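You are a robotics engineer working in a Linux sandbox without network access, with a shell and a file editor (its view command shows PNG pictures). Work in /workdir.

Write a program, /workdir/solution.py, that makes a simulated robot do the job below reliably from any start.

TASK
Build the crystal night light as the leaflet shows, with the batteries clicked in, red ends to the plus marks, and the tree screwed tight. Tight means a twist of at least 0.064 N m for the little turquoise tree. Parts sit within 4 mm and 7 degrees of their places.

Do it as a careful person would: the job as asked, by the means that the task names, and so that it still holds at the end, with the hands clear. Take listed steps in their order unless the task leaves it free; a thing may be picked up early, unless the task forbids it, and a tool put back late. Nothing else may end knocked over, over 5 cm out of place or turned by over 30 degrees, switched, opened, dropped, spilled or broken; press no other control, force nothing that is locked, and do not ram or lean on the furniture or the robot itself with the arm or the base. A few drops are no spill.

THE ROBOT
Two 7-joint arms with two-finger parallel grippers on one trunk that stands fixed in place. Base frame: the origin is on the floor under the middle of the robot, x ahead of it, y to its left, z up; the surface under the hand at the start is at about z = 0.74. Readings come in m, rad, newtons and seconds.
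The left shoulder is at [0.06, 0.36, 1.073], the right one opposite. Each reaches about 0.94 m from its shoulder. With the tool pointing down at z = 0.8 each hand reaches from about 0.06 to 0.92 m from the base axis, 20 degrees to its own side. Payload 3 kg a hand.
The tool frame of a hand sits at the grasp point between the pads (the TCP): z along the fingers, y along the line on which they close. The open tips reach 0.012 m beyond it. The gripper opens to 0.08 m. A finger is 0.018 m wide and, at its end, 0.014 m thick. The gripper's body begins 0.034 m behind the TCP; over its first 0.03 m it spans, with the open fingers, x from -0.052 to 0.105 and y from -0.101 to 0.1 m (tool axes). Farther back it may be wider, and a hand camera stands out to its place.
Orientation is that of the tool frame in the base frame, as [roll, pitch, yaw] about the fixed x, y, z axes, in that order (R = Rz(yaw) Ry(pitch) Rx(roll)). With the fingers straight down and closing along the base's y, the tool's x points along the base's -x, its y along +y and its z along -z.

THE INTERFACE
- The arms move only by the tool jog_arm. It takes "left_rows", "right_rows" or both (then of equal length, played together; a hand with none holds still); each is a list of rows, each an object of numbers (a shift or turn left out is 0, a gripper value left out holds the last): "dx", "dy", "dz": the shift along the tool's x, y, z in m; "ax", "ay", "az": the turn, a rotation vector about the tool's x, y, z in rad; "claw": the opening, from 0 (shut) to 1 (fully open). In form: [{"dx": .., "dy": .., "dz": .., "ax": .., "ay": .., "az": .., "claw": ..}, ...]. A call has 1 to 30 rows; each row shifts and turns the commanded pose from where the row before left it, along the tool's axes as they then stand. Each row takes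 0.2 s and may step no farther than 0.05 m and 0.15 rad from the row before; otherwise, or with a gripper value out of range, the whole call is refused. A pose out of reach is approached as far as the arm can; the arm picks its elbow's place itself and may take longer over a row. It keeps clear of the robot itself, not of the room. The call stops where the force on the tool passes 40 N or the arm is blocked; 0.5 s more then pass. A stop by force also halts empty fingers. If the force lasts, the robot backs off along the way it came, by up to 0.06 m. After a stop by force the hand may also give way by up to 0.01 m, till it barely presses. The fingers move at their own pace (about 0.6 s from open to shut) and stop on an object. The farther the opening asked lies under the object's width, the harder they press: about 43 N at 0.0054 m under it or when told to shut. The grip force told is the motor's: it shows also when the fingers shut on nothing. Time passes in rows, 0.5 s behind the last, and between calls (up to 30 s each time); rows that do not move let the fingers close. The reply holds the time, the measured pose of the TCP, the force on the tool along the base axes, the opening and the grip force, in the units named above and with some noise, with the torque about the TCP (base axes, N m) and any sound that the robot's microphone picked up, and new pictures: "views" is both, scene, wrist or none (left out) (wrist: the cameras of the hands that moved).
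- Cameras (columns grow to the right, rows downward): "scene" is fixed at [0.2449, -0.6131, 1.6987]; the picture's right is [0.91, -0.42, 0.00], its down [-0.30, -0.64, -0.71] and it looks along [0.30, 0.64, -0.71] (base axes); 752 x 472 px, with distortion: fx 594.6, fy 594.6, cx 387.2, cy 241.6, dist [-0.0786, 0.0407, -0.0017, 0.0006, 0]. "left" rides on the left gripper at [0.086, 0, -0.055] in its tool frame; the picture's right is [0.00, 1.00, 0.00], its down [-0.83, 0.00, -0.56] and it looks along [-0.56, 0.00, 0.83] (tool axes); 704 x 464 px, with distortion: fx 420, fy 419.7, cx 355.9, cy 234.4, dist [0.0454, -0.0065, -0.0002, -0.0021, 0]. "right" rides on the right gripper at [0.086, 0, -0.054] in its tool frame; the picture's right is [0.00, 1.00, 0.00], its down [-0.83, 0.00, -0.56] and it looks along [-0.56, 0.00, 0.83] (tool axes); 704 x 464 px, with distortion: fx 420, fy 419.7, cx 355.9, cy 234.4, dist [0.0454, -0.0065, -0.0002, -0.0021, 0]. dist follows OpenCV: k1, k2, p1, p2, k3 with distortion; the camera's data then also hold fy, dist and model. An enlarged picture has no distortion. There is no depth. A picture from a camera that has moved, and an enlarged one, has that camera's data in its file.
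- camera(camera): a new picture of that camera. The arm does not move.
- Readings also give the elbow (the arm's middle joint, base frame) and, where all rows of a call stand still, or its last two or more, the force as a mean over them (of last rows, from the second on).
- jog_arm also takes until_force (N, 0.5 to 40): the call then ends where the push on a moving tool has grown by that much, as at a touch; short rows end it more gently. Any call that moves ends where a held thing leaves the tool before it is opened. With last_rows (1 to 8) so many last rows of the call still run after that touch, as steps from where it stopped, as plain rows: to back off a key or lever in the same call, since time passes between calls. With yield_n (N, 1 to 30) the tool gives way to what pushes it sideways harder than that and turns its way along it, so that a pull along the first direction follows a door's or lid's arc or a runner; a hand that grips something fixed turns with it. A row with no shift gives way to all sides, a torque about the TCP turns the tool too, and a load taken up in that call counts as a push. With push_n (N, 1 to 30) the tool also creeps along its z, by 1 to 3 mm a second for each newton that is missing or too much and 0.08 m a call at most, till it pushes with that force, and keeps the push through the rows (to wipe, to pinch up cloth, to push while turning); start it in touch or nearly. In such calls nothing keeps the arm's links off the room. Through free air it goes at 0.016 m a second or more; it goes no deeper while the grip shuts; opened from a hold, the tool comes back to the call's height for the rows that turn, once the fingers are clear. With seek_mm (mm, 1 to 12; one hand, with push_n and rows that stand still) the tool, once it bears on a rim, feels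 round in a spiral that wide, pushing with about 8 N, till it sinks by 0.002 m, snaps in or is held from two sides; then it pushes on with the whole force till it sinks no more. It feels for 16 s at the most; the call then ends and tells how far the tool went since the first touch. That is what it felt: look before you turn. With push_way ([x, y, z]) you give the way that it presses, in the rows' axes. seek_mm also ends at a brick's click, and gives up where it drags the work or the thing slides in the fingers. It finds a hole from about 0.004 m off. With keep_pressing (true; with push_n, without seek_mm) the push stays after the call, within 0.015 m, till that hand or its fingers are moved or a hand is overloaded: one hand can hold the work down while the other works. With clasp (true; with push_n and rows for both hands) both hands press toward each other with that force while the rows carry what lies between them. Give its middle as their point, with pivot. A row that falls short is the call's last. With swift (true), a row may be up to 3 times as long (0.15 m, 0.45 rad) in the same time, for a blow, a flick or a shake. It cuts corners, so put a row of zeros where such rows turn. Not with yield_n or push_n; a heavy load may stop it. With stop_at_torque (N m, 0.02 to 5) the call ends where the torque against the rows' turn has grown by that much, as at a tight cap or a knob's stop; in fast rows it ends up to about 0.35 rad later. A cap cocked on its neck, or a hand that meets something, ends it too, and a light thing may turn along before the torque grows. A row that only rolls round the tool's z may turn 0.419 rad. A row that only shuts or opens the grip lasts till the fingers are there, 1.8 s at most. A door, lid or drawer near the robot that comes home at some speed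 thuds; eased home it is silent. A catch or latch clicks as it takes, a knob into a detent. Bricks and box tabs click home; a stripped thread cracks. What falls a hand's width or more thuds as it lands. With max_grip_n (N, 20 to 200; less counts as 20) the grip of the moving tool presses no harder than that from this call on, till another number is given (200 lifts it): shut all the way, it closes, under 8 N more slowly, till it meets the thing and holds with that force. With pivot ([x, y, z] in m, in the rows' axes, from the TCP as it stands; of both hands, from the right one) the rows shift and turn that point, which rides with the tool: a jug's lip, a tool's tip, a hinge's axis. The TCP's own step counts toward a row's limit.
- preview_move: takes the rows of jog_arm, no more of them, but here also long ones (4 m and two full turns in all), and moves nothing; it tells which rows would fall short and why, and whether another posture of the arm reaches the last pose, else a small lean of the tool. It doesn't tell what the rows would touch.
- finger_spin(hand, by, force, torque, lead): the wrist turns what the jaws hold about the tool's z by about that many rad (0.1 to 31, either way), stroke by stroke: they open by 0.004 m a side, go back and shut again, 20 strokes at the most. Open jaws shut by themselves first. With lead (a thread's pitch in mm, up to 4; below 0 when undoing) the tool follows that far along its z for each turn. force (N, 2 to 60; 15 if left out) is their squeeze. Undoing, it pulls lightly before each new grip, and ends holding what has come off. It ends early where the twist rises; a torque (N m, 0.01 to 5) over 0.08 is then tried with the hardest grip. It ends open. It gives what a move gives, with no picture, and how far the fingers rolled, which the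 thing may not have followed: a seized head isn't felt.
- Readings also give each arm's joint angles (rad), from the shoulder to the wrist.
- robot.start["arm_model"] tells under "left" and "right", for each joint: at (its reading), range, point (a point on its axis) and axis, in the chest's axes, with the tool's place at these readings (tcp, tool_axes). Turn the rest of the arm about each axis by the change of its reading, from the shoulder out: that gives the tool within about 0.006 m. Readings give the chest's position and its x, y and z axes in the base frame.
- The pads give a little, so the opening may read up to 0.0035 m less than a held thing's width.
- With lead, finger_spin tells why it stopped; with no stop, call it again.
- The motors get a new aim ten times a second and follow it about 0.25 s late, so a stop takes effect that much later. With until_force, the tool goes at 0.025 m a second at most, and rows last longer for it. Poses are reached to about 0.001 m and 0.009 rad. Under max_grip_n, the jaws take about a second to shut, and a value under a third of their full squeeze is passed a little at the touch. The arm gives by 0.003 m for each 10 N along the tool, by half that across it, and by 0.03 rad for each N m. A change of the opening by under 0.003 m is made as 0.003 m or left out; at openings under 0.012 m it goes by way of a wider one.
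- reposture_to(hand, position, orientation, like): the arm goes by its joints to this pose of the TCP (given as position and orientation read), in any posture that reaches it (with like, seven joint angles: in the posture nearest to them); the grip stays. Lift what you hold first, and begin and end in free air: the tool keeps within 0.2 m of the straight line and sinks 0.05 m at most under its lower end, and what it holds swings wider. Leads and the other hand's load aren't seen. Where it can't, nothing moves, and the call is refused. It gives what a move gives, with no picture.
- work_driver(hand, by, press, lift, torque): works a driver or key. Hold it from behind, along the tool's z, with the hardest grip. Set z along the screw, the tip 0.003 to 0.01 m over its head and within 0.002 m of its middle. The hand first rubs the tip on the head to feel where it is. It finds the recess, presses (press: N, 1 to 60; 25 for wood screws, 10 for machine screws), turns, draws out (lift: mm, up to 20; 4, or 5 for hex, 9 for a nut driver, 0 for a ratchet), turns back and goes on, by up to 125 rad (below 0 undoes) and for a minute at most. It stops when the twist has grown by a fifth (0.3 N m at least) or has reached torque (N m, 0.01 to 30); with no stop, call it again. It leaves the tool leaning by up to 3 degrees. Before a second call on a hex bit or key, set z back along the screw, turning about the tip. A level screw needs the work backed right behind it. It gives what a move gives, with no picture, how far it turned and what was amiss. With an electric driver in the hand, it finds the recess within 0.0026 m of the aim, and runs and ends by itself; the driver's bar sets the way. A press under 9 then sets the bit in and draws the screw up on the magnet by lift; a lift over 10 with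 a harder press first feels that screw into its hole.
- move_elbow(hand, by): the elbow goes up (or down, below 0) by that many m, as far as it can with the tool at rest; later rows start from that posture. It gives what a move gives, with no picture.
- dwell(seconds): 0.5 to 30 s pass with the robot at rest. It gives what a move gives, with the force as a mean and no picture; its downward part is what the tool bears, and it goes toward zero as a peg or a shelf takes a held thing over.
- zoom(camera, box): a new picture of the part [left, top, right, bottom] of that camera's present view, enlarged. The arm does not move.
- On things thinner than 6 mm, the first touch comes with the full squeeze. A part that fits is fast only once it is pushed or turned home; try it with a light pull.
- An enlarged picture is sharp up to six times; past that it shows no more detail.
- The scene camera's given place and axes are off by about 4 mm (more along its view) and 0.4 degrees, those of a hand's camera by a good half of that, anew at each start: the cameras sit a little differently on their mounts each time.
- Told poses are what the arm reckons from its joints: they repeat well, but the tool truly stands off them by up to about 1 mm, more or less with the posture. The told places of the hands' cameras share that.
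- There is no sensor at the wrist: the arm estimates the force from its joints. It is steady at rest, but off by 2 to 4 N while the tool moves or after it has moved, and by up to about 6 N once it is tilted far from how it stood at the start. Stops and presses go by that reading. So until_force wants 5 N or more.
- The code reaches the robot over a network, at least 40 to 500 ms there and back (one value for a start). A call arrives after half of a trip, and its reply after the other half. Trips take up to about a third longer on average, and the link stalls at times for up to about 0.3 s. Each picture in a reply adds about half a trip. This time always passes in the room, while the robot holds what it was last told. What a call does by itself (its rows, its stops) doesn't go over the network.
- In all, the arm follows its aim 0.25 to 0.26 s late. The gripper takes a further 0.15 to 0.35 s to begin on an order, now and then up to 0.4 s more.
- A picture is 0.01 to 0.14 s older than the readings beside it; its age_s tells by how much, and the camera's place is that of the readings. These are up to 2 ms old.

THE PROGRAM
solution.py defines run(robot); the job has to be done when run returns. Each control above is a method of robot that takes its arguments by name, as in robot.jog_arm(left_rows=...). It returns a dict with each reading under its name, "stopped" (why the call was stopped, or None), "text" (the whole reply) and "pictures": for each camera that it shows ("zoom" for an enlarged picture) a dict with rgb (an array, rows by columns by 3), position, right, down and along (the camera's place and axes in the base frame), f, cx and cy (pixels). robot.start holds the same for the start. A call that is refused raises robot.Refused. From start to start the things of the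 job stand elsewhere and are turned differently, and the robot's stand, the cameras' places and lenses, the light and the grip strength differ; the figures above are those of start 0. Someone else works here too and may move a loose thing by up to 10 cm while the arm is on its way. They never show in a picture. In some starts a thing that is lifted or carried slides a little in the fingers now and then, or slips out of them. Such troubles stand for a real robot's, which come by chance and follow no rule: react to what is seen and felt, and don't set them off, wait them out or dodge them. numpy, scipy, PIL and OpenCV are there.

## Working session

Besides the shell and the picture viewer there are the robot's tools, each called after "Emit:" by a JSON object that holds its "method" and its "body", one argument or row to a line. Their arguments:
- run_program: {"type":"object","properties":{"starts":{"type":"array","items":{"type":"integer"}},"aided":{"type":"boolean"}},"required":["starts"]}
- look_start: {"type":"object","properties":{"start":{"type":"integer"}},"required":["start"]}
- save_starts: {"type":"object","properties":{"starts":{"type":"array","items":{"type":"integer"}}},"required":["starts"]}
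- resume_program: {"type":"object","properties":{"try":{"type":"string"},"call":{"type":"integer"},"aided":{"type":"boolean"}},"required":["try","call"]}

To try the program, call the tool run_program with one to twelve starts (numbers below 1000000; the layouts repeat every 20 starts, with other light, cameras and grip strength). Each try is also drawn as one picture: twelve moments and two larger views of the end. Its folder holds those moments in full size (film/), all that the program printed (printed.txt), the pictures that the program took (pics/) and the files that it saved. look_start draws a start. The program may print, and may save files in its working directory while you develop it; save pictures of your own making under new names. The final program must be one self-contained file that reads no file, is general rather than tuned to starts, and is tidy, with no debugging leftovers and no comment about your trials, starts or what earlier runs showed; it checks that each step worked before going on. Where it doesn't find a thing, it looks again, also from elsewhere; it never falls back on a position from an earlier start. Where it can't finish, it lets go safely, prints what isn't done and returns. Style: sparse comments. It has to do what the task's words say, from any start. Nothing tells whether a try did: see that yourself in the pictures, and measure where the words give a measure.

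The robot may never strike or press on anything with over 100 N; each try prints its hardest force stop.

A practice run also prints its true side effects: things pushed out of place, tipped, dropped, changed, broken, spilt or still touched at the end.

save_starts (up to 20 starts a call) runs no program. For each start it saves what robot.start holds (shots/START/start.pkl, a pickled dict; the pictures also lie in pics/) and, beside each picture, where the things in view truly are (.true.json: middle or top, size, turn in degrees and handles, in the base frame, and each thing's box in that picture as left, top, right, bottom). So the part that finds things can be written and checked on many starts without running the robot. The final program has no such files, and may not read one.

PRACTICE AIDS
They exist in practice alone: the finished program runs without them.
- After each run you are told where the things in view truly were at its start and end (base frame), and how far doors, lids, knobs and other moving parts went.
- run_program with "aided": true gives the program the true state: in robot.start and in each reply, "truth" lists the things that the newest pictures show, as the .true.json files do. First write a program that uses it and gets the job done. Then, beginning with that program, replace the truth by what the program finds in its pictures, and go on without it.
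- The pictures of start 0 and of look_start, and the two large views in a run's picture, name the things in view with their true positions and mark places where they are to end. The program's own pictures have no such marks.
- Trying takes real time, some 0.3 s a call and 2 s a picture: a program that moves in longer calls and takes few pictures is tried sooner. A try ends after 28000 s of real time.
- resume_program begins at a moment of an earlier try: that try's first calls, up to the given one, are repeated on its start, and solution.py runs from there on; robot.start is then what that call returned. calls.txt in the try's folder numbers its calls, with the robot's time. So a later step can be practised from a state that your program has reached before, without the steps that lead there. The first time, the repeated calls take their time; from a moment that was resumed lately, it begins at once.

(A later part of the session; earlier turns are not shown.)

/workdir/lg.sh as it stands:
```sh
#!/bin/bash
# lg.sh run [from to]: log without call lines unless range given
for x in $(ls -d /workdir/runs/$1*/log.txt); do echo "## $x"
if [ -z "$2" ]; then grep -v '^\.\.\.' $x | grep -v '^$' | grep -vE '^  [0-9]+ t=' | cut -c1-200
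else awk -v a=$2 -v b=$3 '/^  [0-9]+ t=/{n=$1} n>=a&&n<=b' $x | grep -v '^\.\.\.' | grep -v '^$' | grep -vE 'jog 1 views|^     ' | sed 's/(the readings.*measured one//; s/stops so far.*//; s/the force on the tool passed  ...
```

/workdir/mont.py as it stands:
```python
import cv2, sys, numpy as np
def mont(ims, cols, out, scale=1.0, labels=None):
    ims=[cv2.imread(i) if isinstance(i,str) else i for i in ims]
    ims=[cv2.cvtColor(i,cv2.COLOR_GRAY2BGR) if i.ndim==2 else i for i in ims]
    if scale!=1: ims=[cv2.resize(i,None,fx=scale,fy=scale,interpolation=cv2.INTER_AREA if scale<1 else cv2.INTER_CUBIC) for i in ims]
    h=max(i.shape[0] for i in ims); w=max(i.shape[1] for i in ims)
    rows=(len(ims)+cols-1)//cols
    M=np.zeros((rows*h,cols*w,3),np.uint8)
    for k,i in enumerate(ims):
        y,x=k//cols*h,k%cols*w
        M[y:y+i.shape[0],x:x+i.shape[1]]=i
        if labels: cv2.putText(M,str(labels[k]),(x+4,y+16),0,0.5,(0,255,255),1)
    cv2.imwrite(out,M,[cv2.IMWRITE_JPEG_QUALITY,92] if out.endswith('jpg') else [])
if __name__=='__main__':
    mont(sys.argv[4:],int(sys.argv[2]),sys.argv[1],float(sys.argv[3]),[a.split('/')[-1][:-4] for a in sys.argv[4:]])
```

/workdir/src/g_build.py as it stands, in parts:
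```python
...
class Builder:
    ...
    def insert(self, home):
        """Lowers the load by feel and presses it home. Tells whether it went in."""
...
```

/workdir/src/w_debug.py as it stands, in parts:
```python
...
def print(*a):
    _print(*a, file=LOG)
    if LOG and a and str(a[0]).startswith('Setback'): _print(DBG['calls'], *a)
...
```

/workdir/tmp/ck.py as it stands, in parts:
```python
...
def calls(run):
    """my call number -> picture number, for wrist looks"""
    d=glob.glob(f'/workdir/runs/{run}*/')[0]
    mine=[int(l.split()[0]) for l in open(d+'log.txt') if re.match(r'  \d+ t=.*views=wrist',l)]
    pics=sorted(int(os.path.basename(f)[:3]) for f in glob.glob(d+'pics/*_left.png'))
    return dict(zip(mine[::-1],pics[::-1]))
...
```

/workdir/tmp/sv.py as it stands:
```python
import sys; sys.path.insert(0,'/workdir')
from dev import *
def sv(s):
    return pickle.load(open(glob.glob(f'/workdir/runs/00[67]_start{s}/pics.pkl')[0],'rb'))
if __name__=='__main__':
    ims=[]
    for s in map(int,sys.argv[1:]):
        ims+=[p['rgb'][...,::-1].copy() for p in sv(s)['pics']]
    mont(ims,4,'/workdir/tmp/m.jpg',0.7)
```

```bash
cd /workdir; grep -h calibration runs/041_*/log.txt | cut -c1-200 | sed 's/  */ /g' | awk 'NR<=16 || NR>27'; W=150 ./lg.sh 041_start70 0 28 | grep -vE 'rep L0.*way=[0-9.]+ +$' | cut -c1-150; ls runs/041_start70/ov_0[0-6]*
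```

```text
[34] calibration [-1.49 -2.85 2.26 0.28 -1.08 2.35 -2.9 -3.11 0. 0. 0. -3.54] [0.62 0.93 0.86 0.85]
[40] calibration [-0.09 -1.85 -2.84 -0.9 4.35 0.29 -3.53 -1.73 0. 0. 0. 1.48] [0.77 0.94 0.79 0.91]
[31] calibration [-2.52 -0.48 1.82 3.92 0.82 1.19 2.02 -1.97 0. 0. 0. 0.95] [0.81 0.94 0.81 0.91]
[126] calibration [ 2.18 -1.19 3.8 -1.35 -0.35 0.94 -0.91 -2.4 0. 0. 0. -1.99] [0.61 0.93 0.78 0.78]
[38] calibration [ 0.22 -3.15 0.87 -0.37 1.12 1.23 2.41 -0.05 0. 0. 0. -2.28] [0.8 0.95 0.86 0.84]
[40] calibration [ 0.88 -0.19 3.27 -0.43 0.98 1.54 -0.67 0.33 0. 0. 0. 0.03] [0.78 0.9 0.84 0.9 ]
[38] calibration [-2.79 -1.33 1.21 -0.26 0.99 1.52 1.26 2.49 0. 0. 0. -1.76] [0.79 0.93 0.86 0.87]
[65] calibration [-0.36 -0.29 4.34 -0.12 -0.22 0.77 -1.95 -0.9 0. 0. 0. 1.36] [0. 0.02 0.02 0.01]
[123] calibration [-0.12 -2.35 3.47 -1.53 -0.07 1.57 -2.48 -0.85 0. 0. 0. -2.31] [0.83 0.93 0.91 0.82]
[197] calibration [ 2.38 -3.19 2.86 -0. 1.38 -0.26 -1.36 -0.59 0. 0. 0. -3.49] [0.73 0.9 0.83 0.86]
[36] calibration [-0.02 1.45 -3.4 -2.44 -3.45 1.7 -0.35 -1.87 0. 0. 0. 0.01] [0.71 0.9 0.86 0.92]
[28] calibration [ 0.7 -1.61 1.65 1.98 0.72 -1.39 -0.87 -2.22 0. 0. 0. 4.12] [0.79 0.9 0.84 0.87]
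[27] calibration [-0.8 -1.64 1.33 -1.58 -3.08 -0.28 -0.08 3.68 0. 0. 0. -2.86] [0.49 0.22 0.36 0.26]
[64] calibration [-1.15 -1.25 1.16 -0.61 -0.47 -1.33 -0.96 4.21 0. 0. 0. 0.92] [0.47 0.22 0.38 0.29]
[91] calibration [-0.57 -0.95 2.3 -0.07 -1.55 0.15 0.15 2.57 0. 0. 0. -4.39] [0.5 0.16 0.34 0.33]
[118] calibration [-0.69 -1.32 1.48 -0.84 -1.25 0.16 0.02 3.45 0. 0. 0. -1.08] [0.48 0.21 0.36 0.3 ]
[36] calibration [-1.76 -0.13 -6.23 -1.34 1.71 -1.73 1.61 0.63 0. 0. 0. -2.29] [0.76 0.92 0.82 0.92]
[37] calibration [-0.94 1.32 2.88 -1.46 2.67 -1.33 2.48 -0.19 0. 0. 0. 2.66] [0.46 0.93 0.9 0.94]
## /workdir/runs/041_start70/log.txt
  1 t=2.9 rep R0  p=[ 445.9 -505.1 1121.2] F=[ 1.2  0.5 -1.5] w=80.0 g=0  q=-0.34,-0.45,-0.01,2.40,-0.01,1.19,-0.35 way=0.84  
  3 t=6.3 jog L1 views=wrist p=[ 410.5  320.2 1115.8] F=[-0.7  0.8 -0.4] w=80.0 g=0    
  6 t=12.6 jog L1 views=wrist p=[ 563.   340.2 1129.9] F=[-0.5  0.6 -0.9] w=80.0 g=0    
  8 t=16.6 jog L1 views=wrist p=[ 508.6  302.1 1136.6] F=[ 0.6  0.3 -0.2] w=80.0 g=0    
  10 t=20.2 jog L1 views=wrist p=[ 687.   341.5 1143.3] F=[ 1.  -0.1 -0.1] w=80.0 g=0    
  12 t=23.4 jog L1 views=wrist p=[ 617.2   22.1 1143.2] F=[ 0.2 -0.1  0.1] w=80.0 g=0    
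  14 t=26.2 jog L1 views=wrist p=[ 508.7  -37.9 1136.9] F=[ 0.  -0.1 -0.3] w=80.0 g=0    
[14] twins base [0.37 0.39 0.28 0.36] [0.   0.63 0.02 0.  ]
[14] fallen cover 0.76 [554. 406. 785.] L1
[14] fallen case 0.65 [730. 402. 832.] L0
[14] twins board [0.64 0.57] [0.06 0.58]
[14] twins board [0.26 0.14] [0.31 0.  ]
[14] twins board [0.2  0.09] [0.   0.21]
[14] twins board [0.91 0.86] [0.   0.85]
[14] twins board [0.91 0.86] [0.   0.85]
[14] twins board [0.96 0.81] [0.85 0.  ]
[14] twins board [0.96 0.81] [0.85 0.  ]
[14] twins board [0.76 0.59] [0.55 0.3 ]
[14] twins board [0.91 0.85] [0.   0.85]
[14] twins board [0.91 0.86] [0.   0.85]
[14] twins board [0.65 0.53] [0.39 0.18]
[14] twins board [0.91 0.86] [0.   0.85]
[14] twins board [0.79 0.66] [0.67 0.18]
[14] twins board [0.73 0.68] [0.24 0.61]
[14] twins board [0.84 0.68] [0.76 0.  ]
[14] fallen board 0.63 [417. 347. 755.] L0
[14] fallen battery 0.75 [363. 186. 755.] L90 0.70 [ 427. -113.  747.] L90 0.68 [390. 345. 757.] L89
[14] fallen crystal 0.77 [591.  74. 767.] L1 0.69 [360.  96. 768.] L0 0.68 [402. -49. 767.] L1 0.41 [409. 132. 759.] L0
  17 t=61.6 jog L1 views=wrist p=[501.3 202.2 839.6] F=[ 0.5 -0.4 -1. ] w=80.0 g=0    
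  20 t=67.8 jog L1 views=wrist p=[542.4 203.6 833.4] F=[ 0.3  0.7 -1.2] w=80.0 g=0    
  24 t=75.3 jog L1 views=wrist p=[542.8 200.7 833.1] F=[-0.8  0.6 -1.1] w=80.0 g=0    
  27 t=80.3 jog L1 views=wrist p=[545.5 202.1 915.4] F=[ 1.4 -0.6 -0.7] w=80.0 g=0    
[27] calibration [-0.8  -1.64  1.33 -1.58 -3.08 -0.28 -0.08  3.68  0.    0.    0.   -2.86] [0.49 0.22 0.36 0.26]
Setback: the views of the base disagree
  28 t=82.9 rep R0  p=[ 445.4 -504.6 1120.7] F=[-1.  -0.9 -0.5] w=80.0 g=0  q=-0.34,-0.45,-0.02,2.40,-0.01,1.19,-0.35 way=0.00  
runs/041_start70/ov_027_0.jpg
runs/041_start70/ov_027_1.jpg
runs/041_start70/ov_027_2.jpg
runs/041_start70/ov_027_3.jpg
runs/041_start70/ov_064_4.jpg
runs/041_start70/ov_064_5.jpg
runs/041_start70/ov_064_6.jpg
runs/041_start70/ov_064_7.jpg
```

```bash
cd /workdir && python sm.py 041_start72 | head -24; W=150 ./lg.sh 041_start72 360 402 | grep -vE 'upright' | cut -c1-160
```

```text
## 041_start72
[37] calibration [-0.94 1.32 2.88 -1.46 2.67 -1.33 2.48 -0.19 0. 0. 0. 2.66] [0.46 0.93 0.9 0.94]
39 battery c2.0 l0 w14 h4.2 <snap> h-0.7 S0.89/0.5
72 battery c3.3 l0 w14 h4.8 <snap> h-0.5 S0.91/0.2
102 battery c3.6 l0 w14
Setback: the fingers did not get down to the battery
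120 battery c3.9 l0 w14
Setback: the fingers did not get down to the battery
139 battery c6.3 l10 w14 h4.1 <snap> h-0.3 S0.91/0.4
168 board c1.9 l0 w17 insp0.56 h-0.9 h-1.0 S0.96/0.4
202 cover c0.7 l0 w24 h-0.7 h-0.8 S0.99/0.5
230 crystal c0.9 l0 w14 h-0.2 h-0.2 S0.88/0.8
258 crystal c1.0 l0 w14
262 crystal c1.0 l0 w14 h-0.5 h-0.6 S0.88/0.1
292 crystal c1.2 l0 w14
296 crystal c1.3 l0 w14 h-0.3 h-0.4 S0.88/0.8
323 crystal c1.3 l0 w14
327 crystal c1.3 l0 w14 h0.1 h-0.1 S0.88/1.1
356 tree c4.5 l32 w50 load0.82/1.6/3 load0.78/1.5/3
385 tree c0.9 l0 w50 <thud> insp0.0
Setback: the tree is not where it was
Setback: no tree is seen
Setback: no tree is seen
Setback: no tree is seen
## /workdir/runs/041_start72/log.txt
  360 t=611.4 jog L1 views=wrist p=[650.  121.4 825.9] F=[2.3 2.4 0.1] w=66.2 g=0    
[360] inspect tree False [0.65] [-0.51 -1.09  0.   -0.   -0.   -0.61]
  361 t=613.3 jog L6  p=[654.6 112.7 794.2] F=[2.1 0.3 0.7] w=66.2 g=0    
  362 t=614.1 jog L1 views=wrist p=[654.6 112.6 794.5] F=[2.  0.3 0.5] w=66.2 g=0    
[362] inspect tree False [0.63] [ 0.16  0.07  0.   -0.   -0.   -0.21]
  363 t=615.7 jog L4 until=9 p=[656.8 110.7 783.1] F=[1.1 1.6 0.3] w=66.2 g=0    
  364 t=617.7 jog L7 until=9 p=[657.9 106.3 769.4] F=[ 2.9  0.9 -0.2] w=66.2 g=0    
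  365 t=619.5 jog L3 max_g=28 p=[657.9 106.3 769.5] F=[ 2.6  1.1 -0.2] w=51.4 g=27    
  366 t=621.0 jog L4  p=[657.4 106.1 784.2] F=[ 1.7  1.3 -2.5] w=51.4 g=27    
  367 t=622.0 jog L2  p=[657.5 106.6 809.1] F=[ 1.5  0.8 -2.2] w=51.4 g=26    
  368 t=622.8 jog L1 views=wrist p=[657.7 106.8 809.2] F=[ 1.3  0.7 -1.9] w=51.4 g=26    
[368] load tree 0.82 [ 1.49 -0.16 -0.49  0.15 -2.84 -1.17] 
  369 t=626.2 rep L0  p=[623.4  53.6 840. ] F=[ 0.7  2.1 -3.9] w=51.4 g=26  q=0.65,0.55,-0.16,2.00,1.36,0.44,0.47 way=0.81  
  370 t=628.1 rep L0  p=[582.1   6.1 869.8] F=[ 2.4  2.8 -1.4] w=51.4 g=26  q=0.73,0.46,-0.15,2.06,1.36,0.48,-0.35 way=0.82  
  371 t=630.1 rep L0  p=[538.2 -37.7 855.9] F=[ 1.2  1.9 -1.4] w=51.4 g=26  q=0.81,0.48,-0.15,2.08,1.47,0.52,-1.28 way=0.94  
  372 t=632.2 rep L0  p=[490.9 -77.6 843.4] F=[ 1.8  1.5 -0.9] w=51.4 g=27  q=0.83,0.49,-0.08,2.09,1.55,0.53,-2.21 way=0.93  
  373 t=633.0 jog L1 views=wrist p=[491.  -77.6 843.5] F=[ 1.9  1.7 -1. ] w=51.4 g=26    
[373] load tree 0.78 [ 1.48 -0.31 -0.03  0.11 -3.33 -0.9 ] 
  374 t=634.5 jog L3 until=12 p=[492.  -77.6 829.4] F=[ 1.6  0.6 -1.5] w=51.4 g=26    
  375 t=640.8 jog L28 until=6 p=[491.5 -77.5 798.6] F=[2.  0.7 0.2] w=51.4 g=26   row 28: touch 
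  376 t=642.0 jog L2  p=[491.5 -77.5 798.6] F=[2.  0.5 0.6] w=63.4 g=0    
  377 t=643.6 jog L5  p=[490.9 -70.2 817.6] F=[ 0.   1.3 -2. ] w=63.4 g=0    
  378 t=644.8 jog L3  p=[492.  -56.4 854.9] F=[ 1.6  1.7 -0.9] w=63.4 g=0    
  379 t=645.6 jog L1 views=wrist p=[492.  -57.  855.1] F=[ 1.4  1.9 -0.9] w=63.4 g=0    
[379] inspect tree False [0.64] [ 0.29  1.56  0.    0.    0.   90.  ]
  380 t=647.8 rep L0  p=[551.  -81.6 969.9] F=[-0.3  1.6 -0.7] w=63.4 g=0  q=0.58,0.43,-0.02,1.84,1.03,1.00,-1.37 way=0.83  
  381 t=649.7 rep L0  p=[ 590.1   14.2 1059. ] F=[-0.5  0.2  0.1] w=63.4 g=0  q=0.41,0.42,-0.00,1.55,0.58,1.48,-0.56 way=0.82  
  382 t=651.6 rep L0  p=[ 613.1  195.2 1151.6] F=[-0.1  0.6 -0.9] w=63.4 g=0  q=0.24,0.41,0.01,1.25,0.12,1.95,0.27 way=0.82  
  383 t=652.4 jog L1 views=wrist p=[ 613.   195.1 1150.9] F=[ 0.1  1.4 -0.8] w=63.4 g=0    
[383] glance False
  384 t=654.8 rep L0  p=[532.4 209.2 962.1] F=[-0.3  0.3  1.7] w=63.4 g=0  q=0.24,0.27,0.02,1.96,0.13,1.42,0.21 way=0.71  
  385 t=655.6 jog L1 views=wrist p=[532.6 209.1 962.2] F=[-0.3  0.4  1.7] w=63.4 g=0    
[385] carrier 0.96 [ 0.4   0.18  0.    0.    0.   -0.13]
[385] == take tree 0.9 [491.29 -77.44 774.  ] lean 0 0.05 0.066
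  386 t=658.4 rep L0  p=[491.5 -77.6 858.4] F=[ 1.6  2.4 -1.2] w=63.4 g=0  q=0.80,0.49,-0.01,1.97,0.00,0.68,0.27 way=0.74  
  387 t=659.9 jog L2  p=[491.4 -77.7 858.6] F=[ 1.9  2.1 -0.6] w=66.5 g=0    heard: thud
  388 t=660.7 jog L1 views=wrist p=[491.4 -77.7 858.6] F=[ 1.8  2.4 -0.9] w=66.5 g=0    
[388] inspect tree False [0.] [0. 0. 0. 0. 0. 0.]
Setback: the tree is not where it was
  389 t=662.5 rep L0  p=[553.5 -80.8 984.3] F=[ 1.   1.5 -0.7] w=66.5 g=0  q=0.72,0.52,-0.03,1.53,0.12,1.25,0.44 way=0.57  
  390 t=664.1 rep L0  p=[ 562.3  -45.1 1135.8] F=[0.5 1.2 0.1] w=66.5 g=0  q=0.59,0.55,0.02,1.10,0.21,1.81,0.63 way=0.56  
  391 t=664.9 jog L1 views=wrist p=[ 562.1  -45.3 1136.3] F=[0.3 0.1 0.1] w=66.5 g=0    
  392 t=666.0 rep L0  p=[ 638.3   15.1 1150.2] F=[ 0.5  0.2 -1. ] w=66.5 g=0  q=0.53,0.53,-0.04,1.09,0.11,1.68,0.50 way=0.14  
  393 t=666.8 jog L1 views=wrist p=[ 638.2   14.8 1150.3] F=[ 1.2 -0.2 -0.6] w=66.5 g=0    
  394 t=668.5 rep L0  p=[ 740.8  336.4 1142.3] F=[-0.5 -0.6 -1.1] w=66.5 g=0  q=0.04,0.82,-0.02,0.61,0.02,2.00,0.03 way=0.50  
  395 t=669.3 jog L1 views=wrist p=[ 740.2  334.9 1143.4] F=[0.9 1.1 1.6] w=66.5 g=0    
  396 t=671.1 rep L0  p=[ 673.3  311.5 1156.6] F=[ 1.1 -0.5  0. ] w=66.5 g=0  q=0.07,0.45,-0.01,1.18,0.03,1.84,0.07 way=0.58  
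  397 t=672.9 rep L0  p=[ 561.6  295.3 1136.4] F=[ 0.7 -0.4  1.1] w=66.5 g=0  q=0.10,0.09,0.01,1.75,0.04,1.70,0.11 way=0.56  
  398 t=673.7 jog L1 views=wrist p=[ 561.9  295.4 1136.4] F=[ 0.8 -0.7  1.3] w=66.5 g=0    
[398] fallen tree
  399 t=679.6 rep L0  p=[ 613.   194.8 1150.9] F=[0.4 0.4 0.4] w=66.5 g=0  q=0.23,0.41,0.01,1.26,0.12,1.95,0.27 way=0.49  
  400 t=680.4 jog L1 views=wrist p=[ 612.7  194.8 1151.2] F=[1.  0.3 0.1] w=66.5 g=0    
[400] glance False
  401 t=682.7 rep L0  p=[532.2 209.  962. ] F=[0.4 0.9 0.8] w=66.5 g=0  q=0.24,0.27,0.02,1.96,0.12,1.42,0.21 way=0.70  
  402 t=683.5 jog L1 views=wrist p=[532.3 208.9 962.2] F=[0.6 1.  0.7] w=66.5 g=0    
[402] carrier 0.98 [-0.73 -0.12  0.    0.    0.   -0.01]
Setback: no tree is seen
```

```bash
cd /workdir && python - <<'EOF'
import sys; sys.path.insert(0,'tmp')
from ck import *
c=calls('041_start72'); print({k:c[k] for k in (379,383,385,388,391,393)})
EOF
P=runs/041_start72/pics; python mont.py tmp/m.png 3 0.66 $P/379_left.png $P/383_left.png $P/388_left.png $P/391_left.png $P/393_left.png $P/398_left.png; python mont.py tmp/m2.png 2 0.9 runs/041_start70/ov_027_*.jpg
```

```text
{379: 425, 383: 429, 385: 431, 388: 434, 391: 437, 393: 440}[ WARN:0@0.005] global loadsave.cpp:275 findDecoder imread_('runs/041_start72/pics/379_left.png'): can't open/read file: check file path/integrity
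[ WARN:0@0.005] global loadsave.cpp:275 findDecoder imread_('runs/041_start72/pics/383_left.png'): can't open/read file: check file path/integrity
[ WARN:0@0.005] global loadsave.cpp:275 findDecoder imread_('runs/041_start72/pics/388_left.png'): can't open/read file: check file path/integrity
[ WARN:0@0.005] global loadsave.cpp:275 findDecoder imread_('runs/041_start72/pics/391_left.png'): can't open/read file: check file path/integrity
[ WARN:0@0.005] global loadsave.cpp:275 findDecoder imread_('runs/041_start72/pics/393_left.png'): can't open/read file: check file path/integrity
[ WARN:0@0.005] global loadsave.cpp:275 findDecoder imread_('runs/041_start72/pics/398_left.png'): can't open/read file: check file path/integrity
Traceback (most recent call last):
  File "/workdir/mont.py", line 15, in <module>
    mont(sys.argv[4:],int(sys.argv[2]),sys.argv[1],float(sys.argv[3]),[a.split('/')[-1][:-4] for a in sys.argv[4:]])
    ~~~~^^^^^^^^^^^^^^^^^^^^^^^^^^^^^^^^^^^^^^^^^^^^^^^^^^^^^^^^^^^^^^^^^^^^^^^^^^^^^^^^^^^^^^^^^^^^^^^^^^^^^^^^^^^^
  File "/workdir/mont.py", line 4, in mont
    ims=[cv2.cvtColor(i,cv2.COLOR_GRAY2BGR) if i.ndim==2 else i for i in ims]
                                               ^^^^^^
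AttributeError: 'NoneType' object has no attribute 'ndim'
```

View /workdir/tmp/m.png

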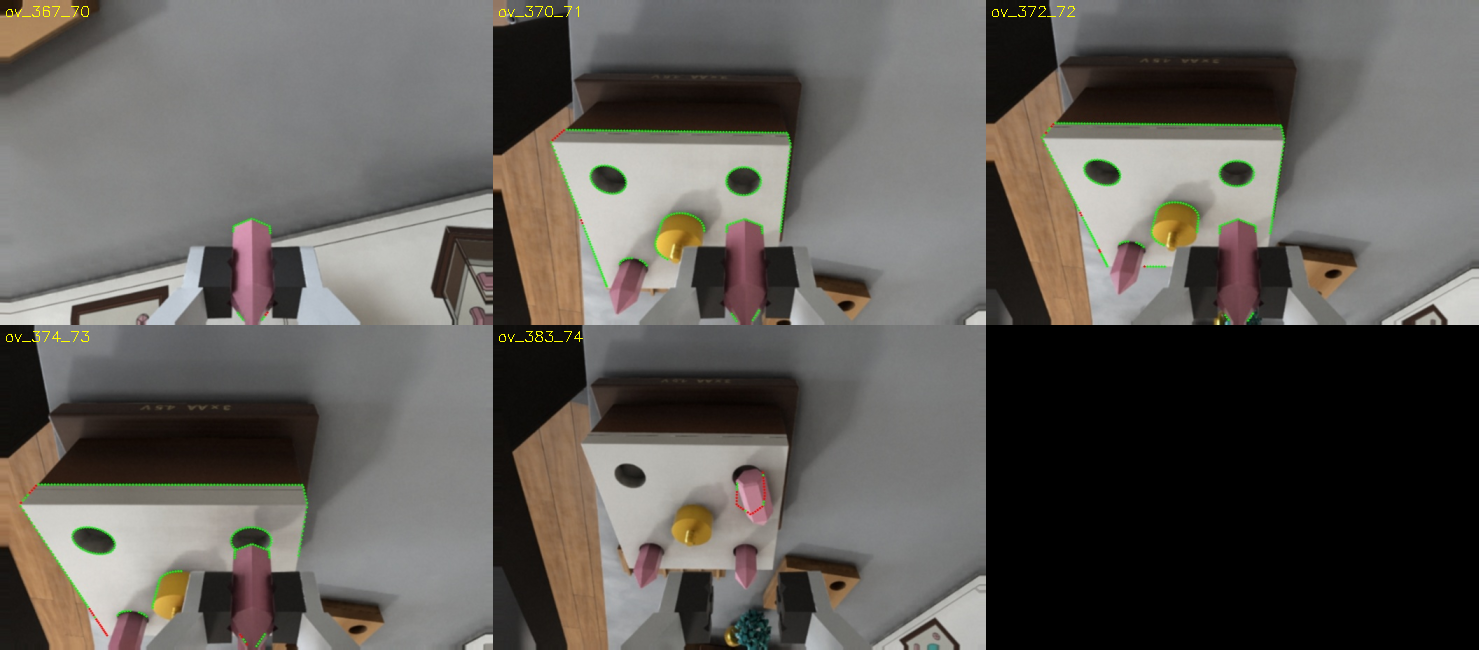

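View /workdir/tmp/m2.png

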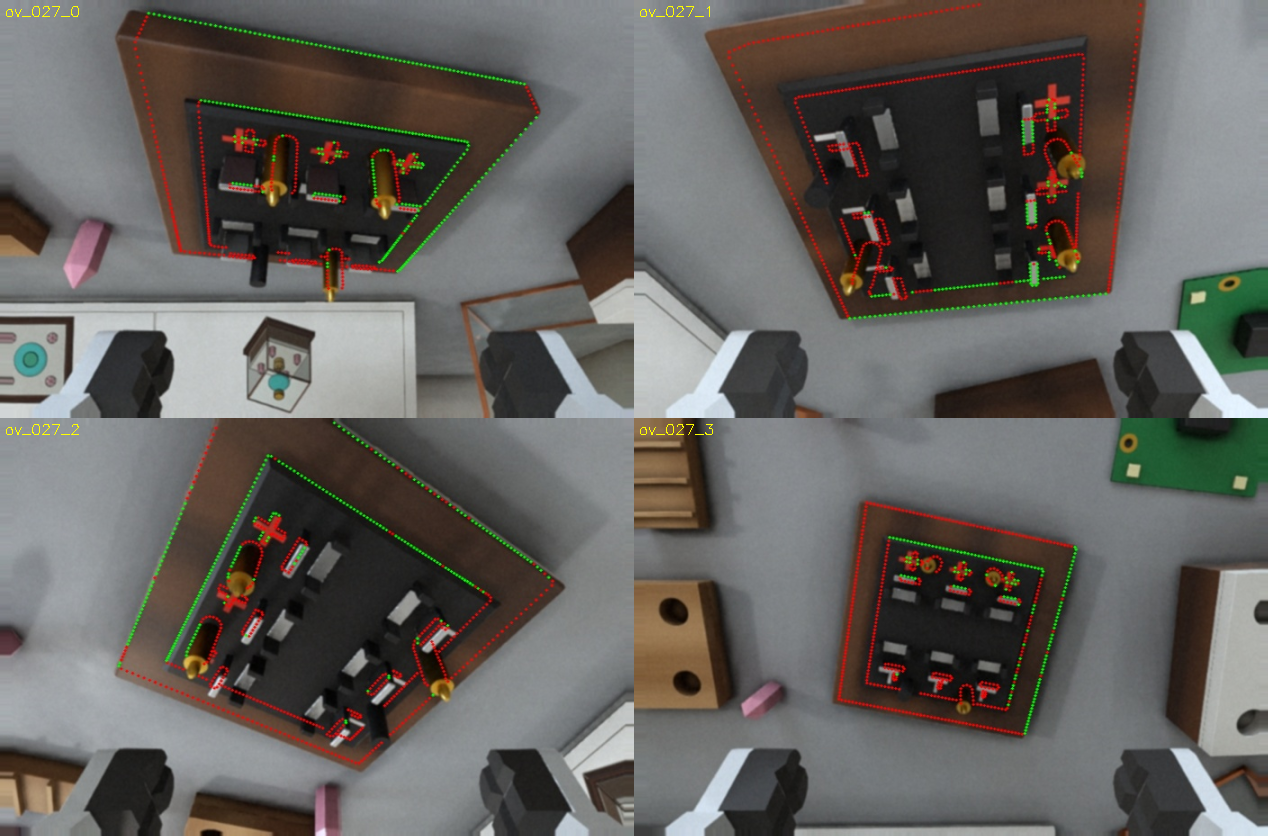

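```bash
cd /workdir && wc -l src/*
```

```text
   147 src/a_geom.py
   224 src/b_vision.py
   180 src/c_parts.py
   225 src/d_arm.py
   290 src/e_scene.py
   228 src/f_plan.py
   606 src/g_build.py
    91 src/w_debug.py
  1991 total
```

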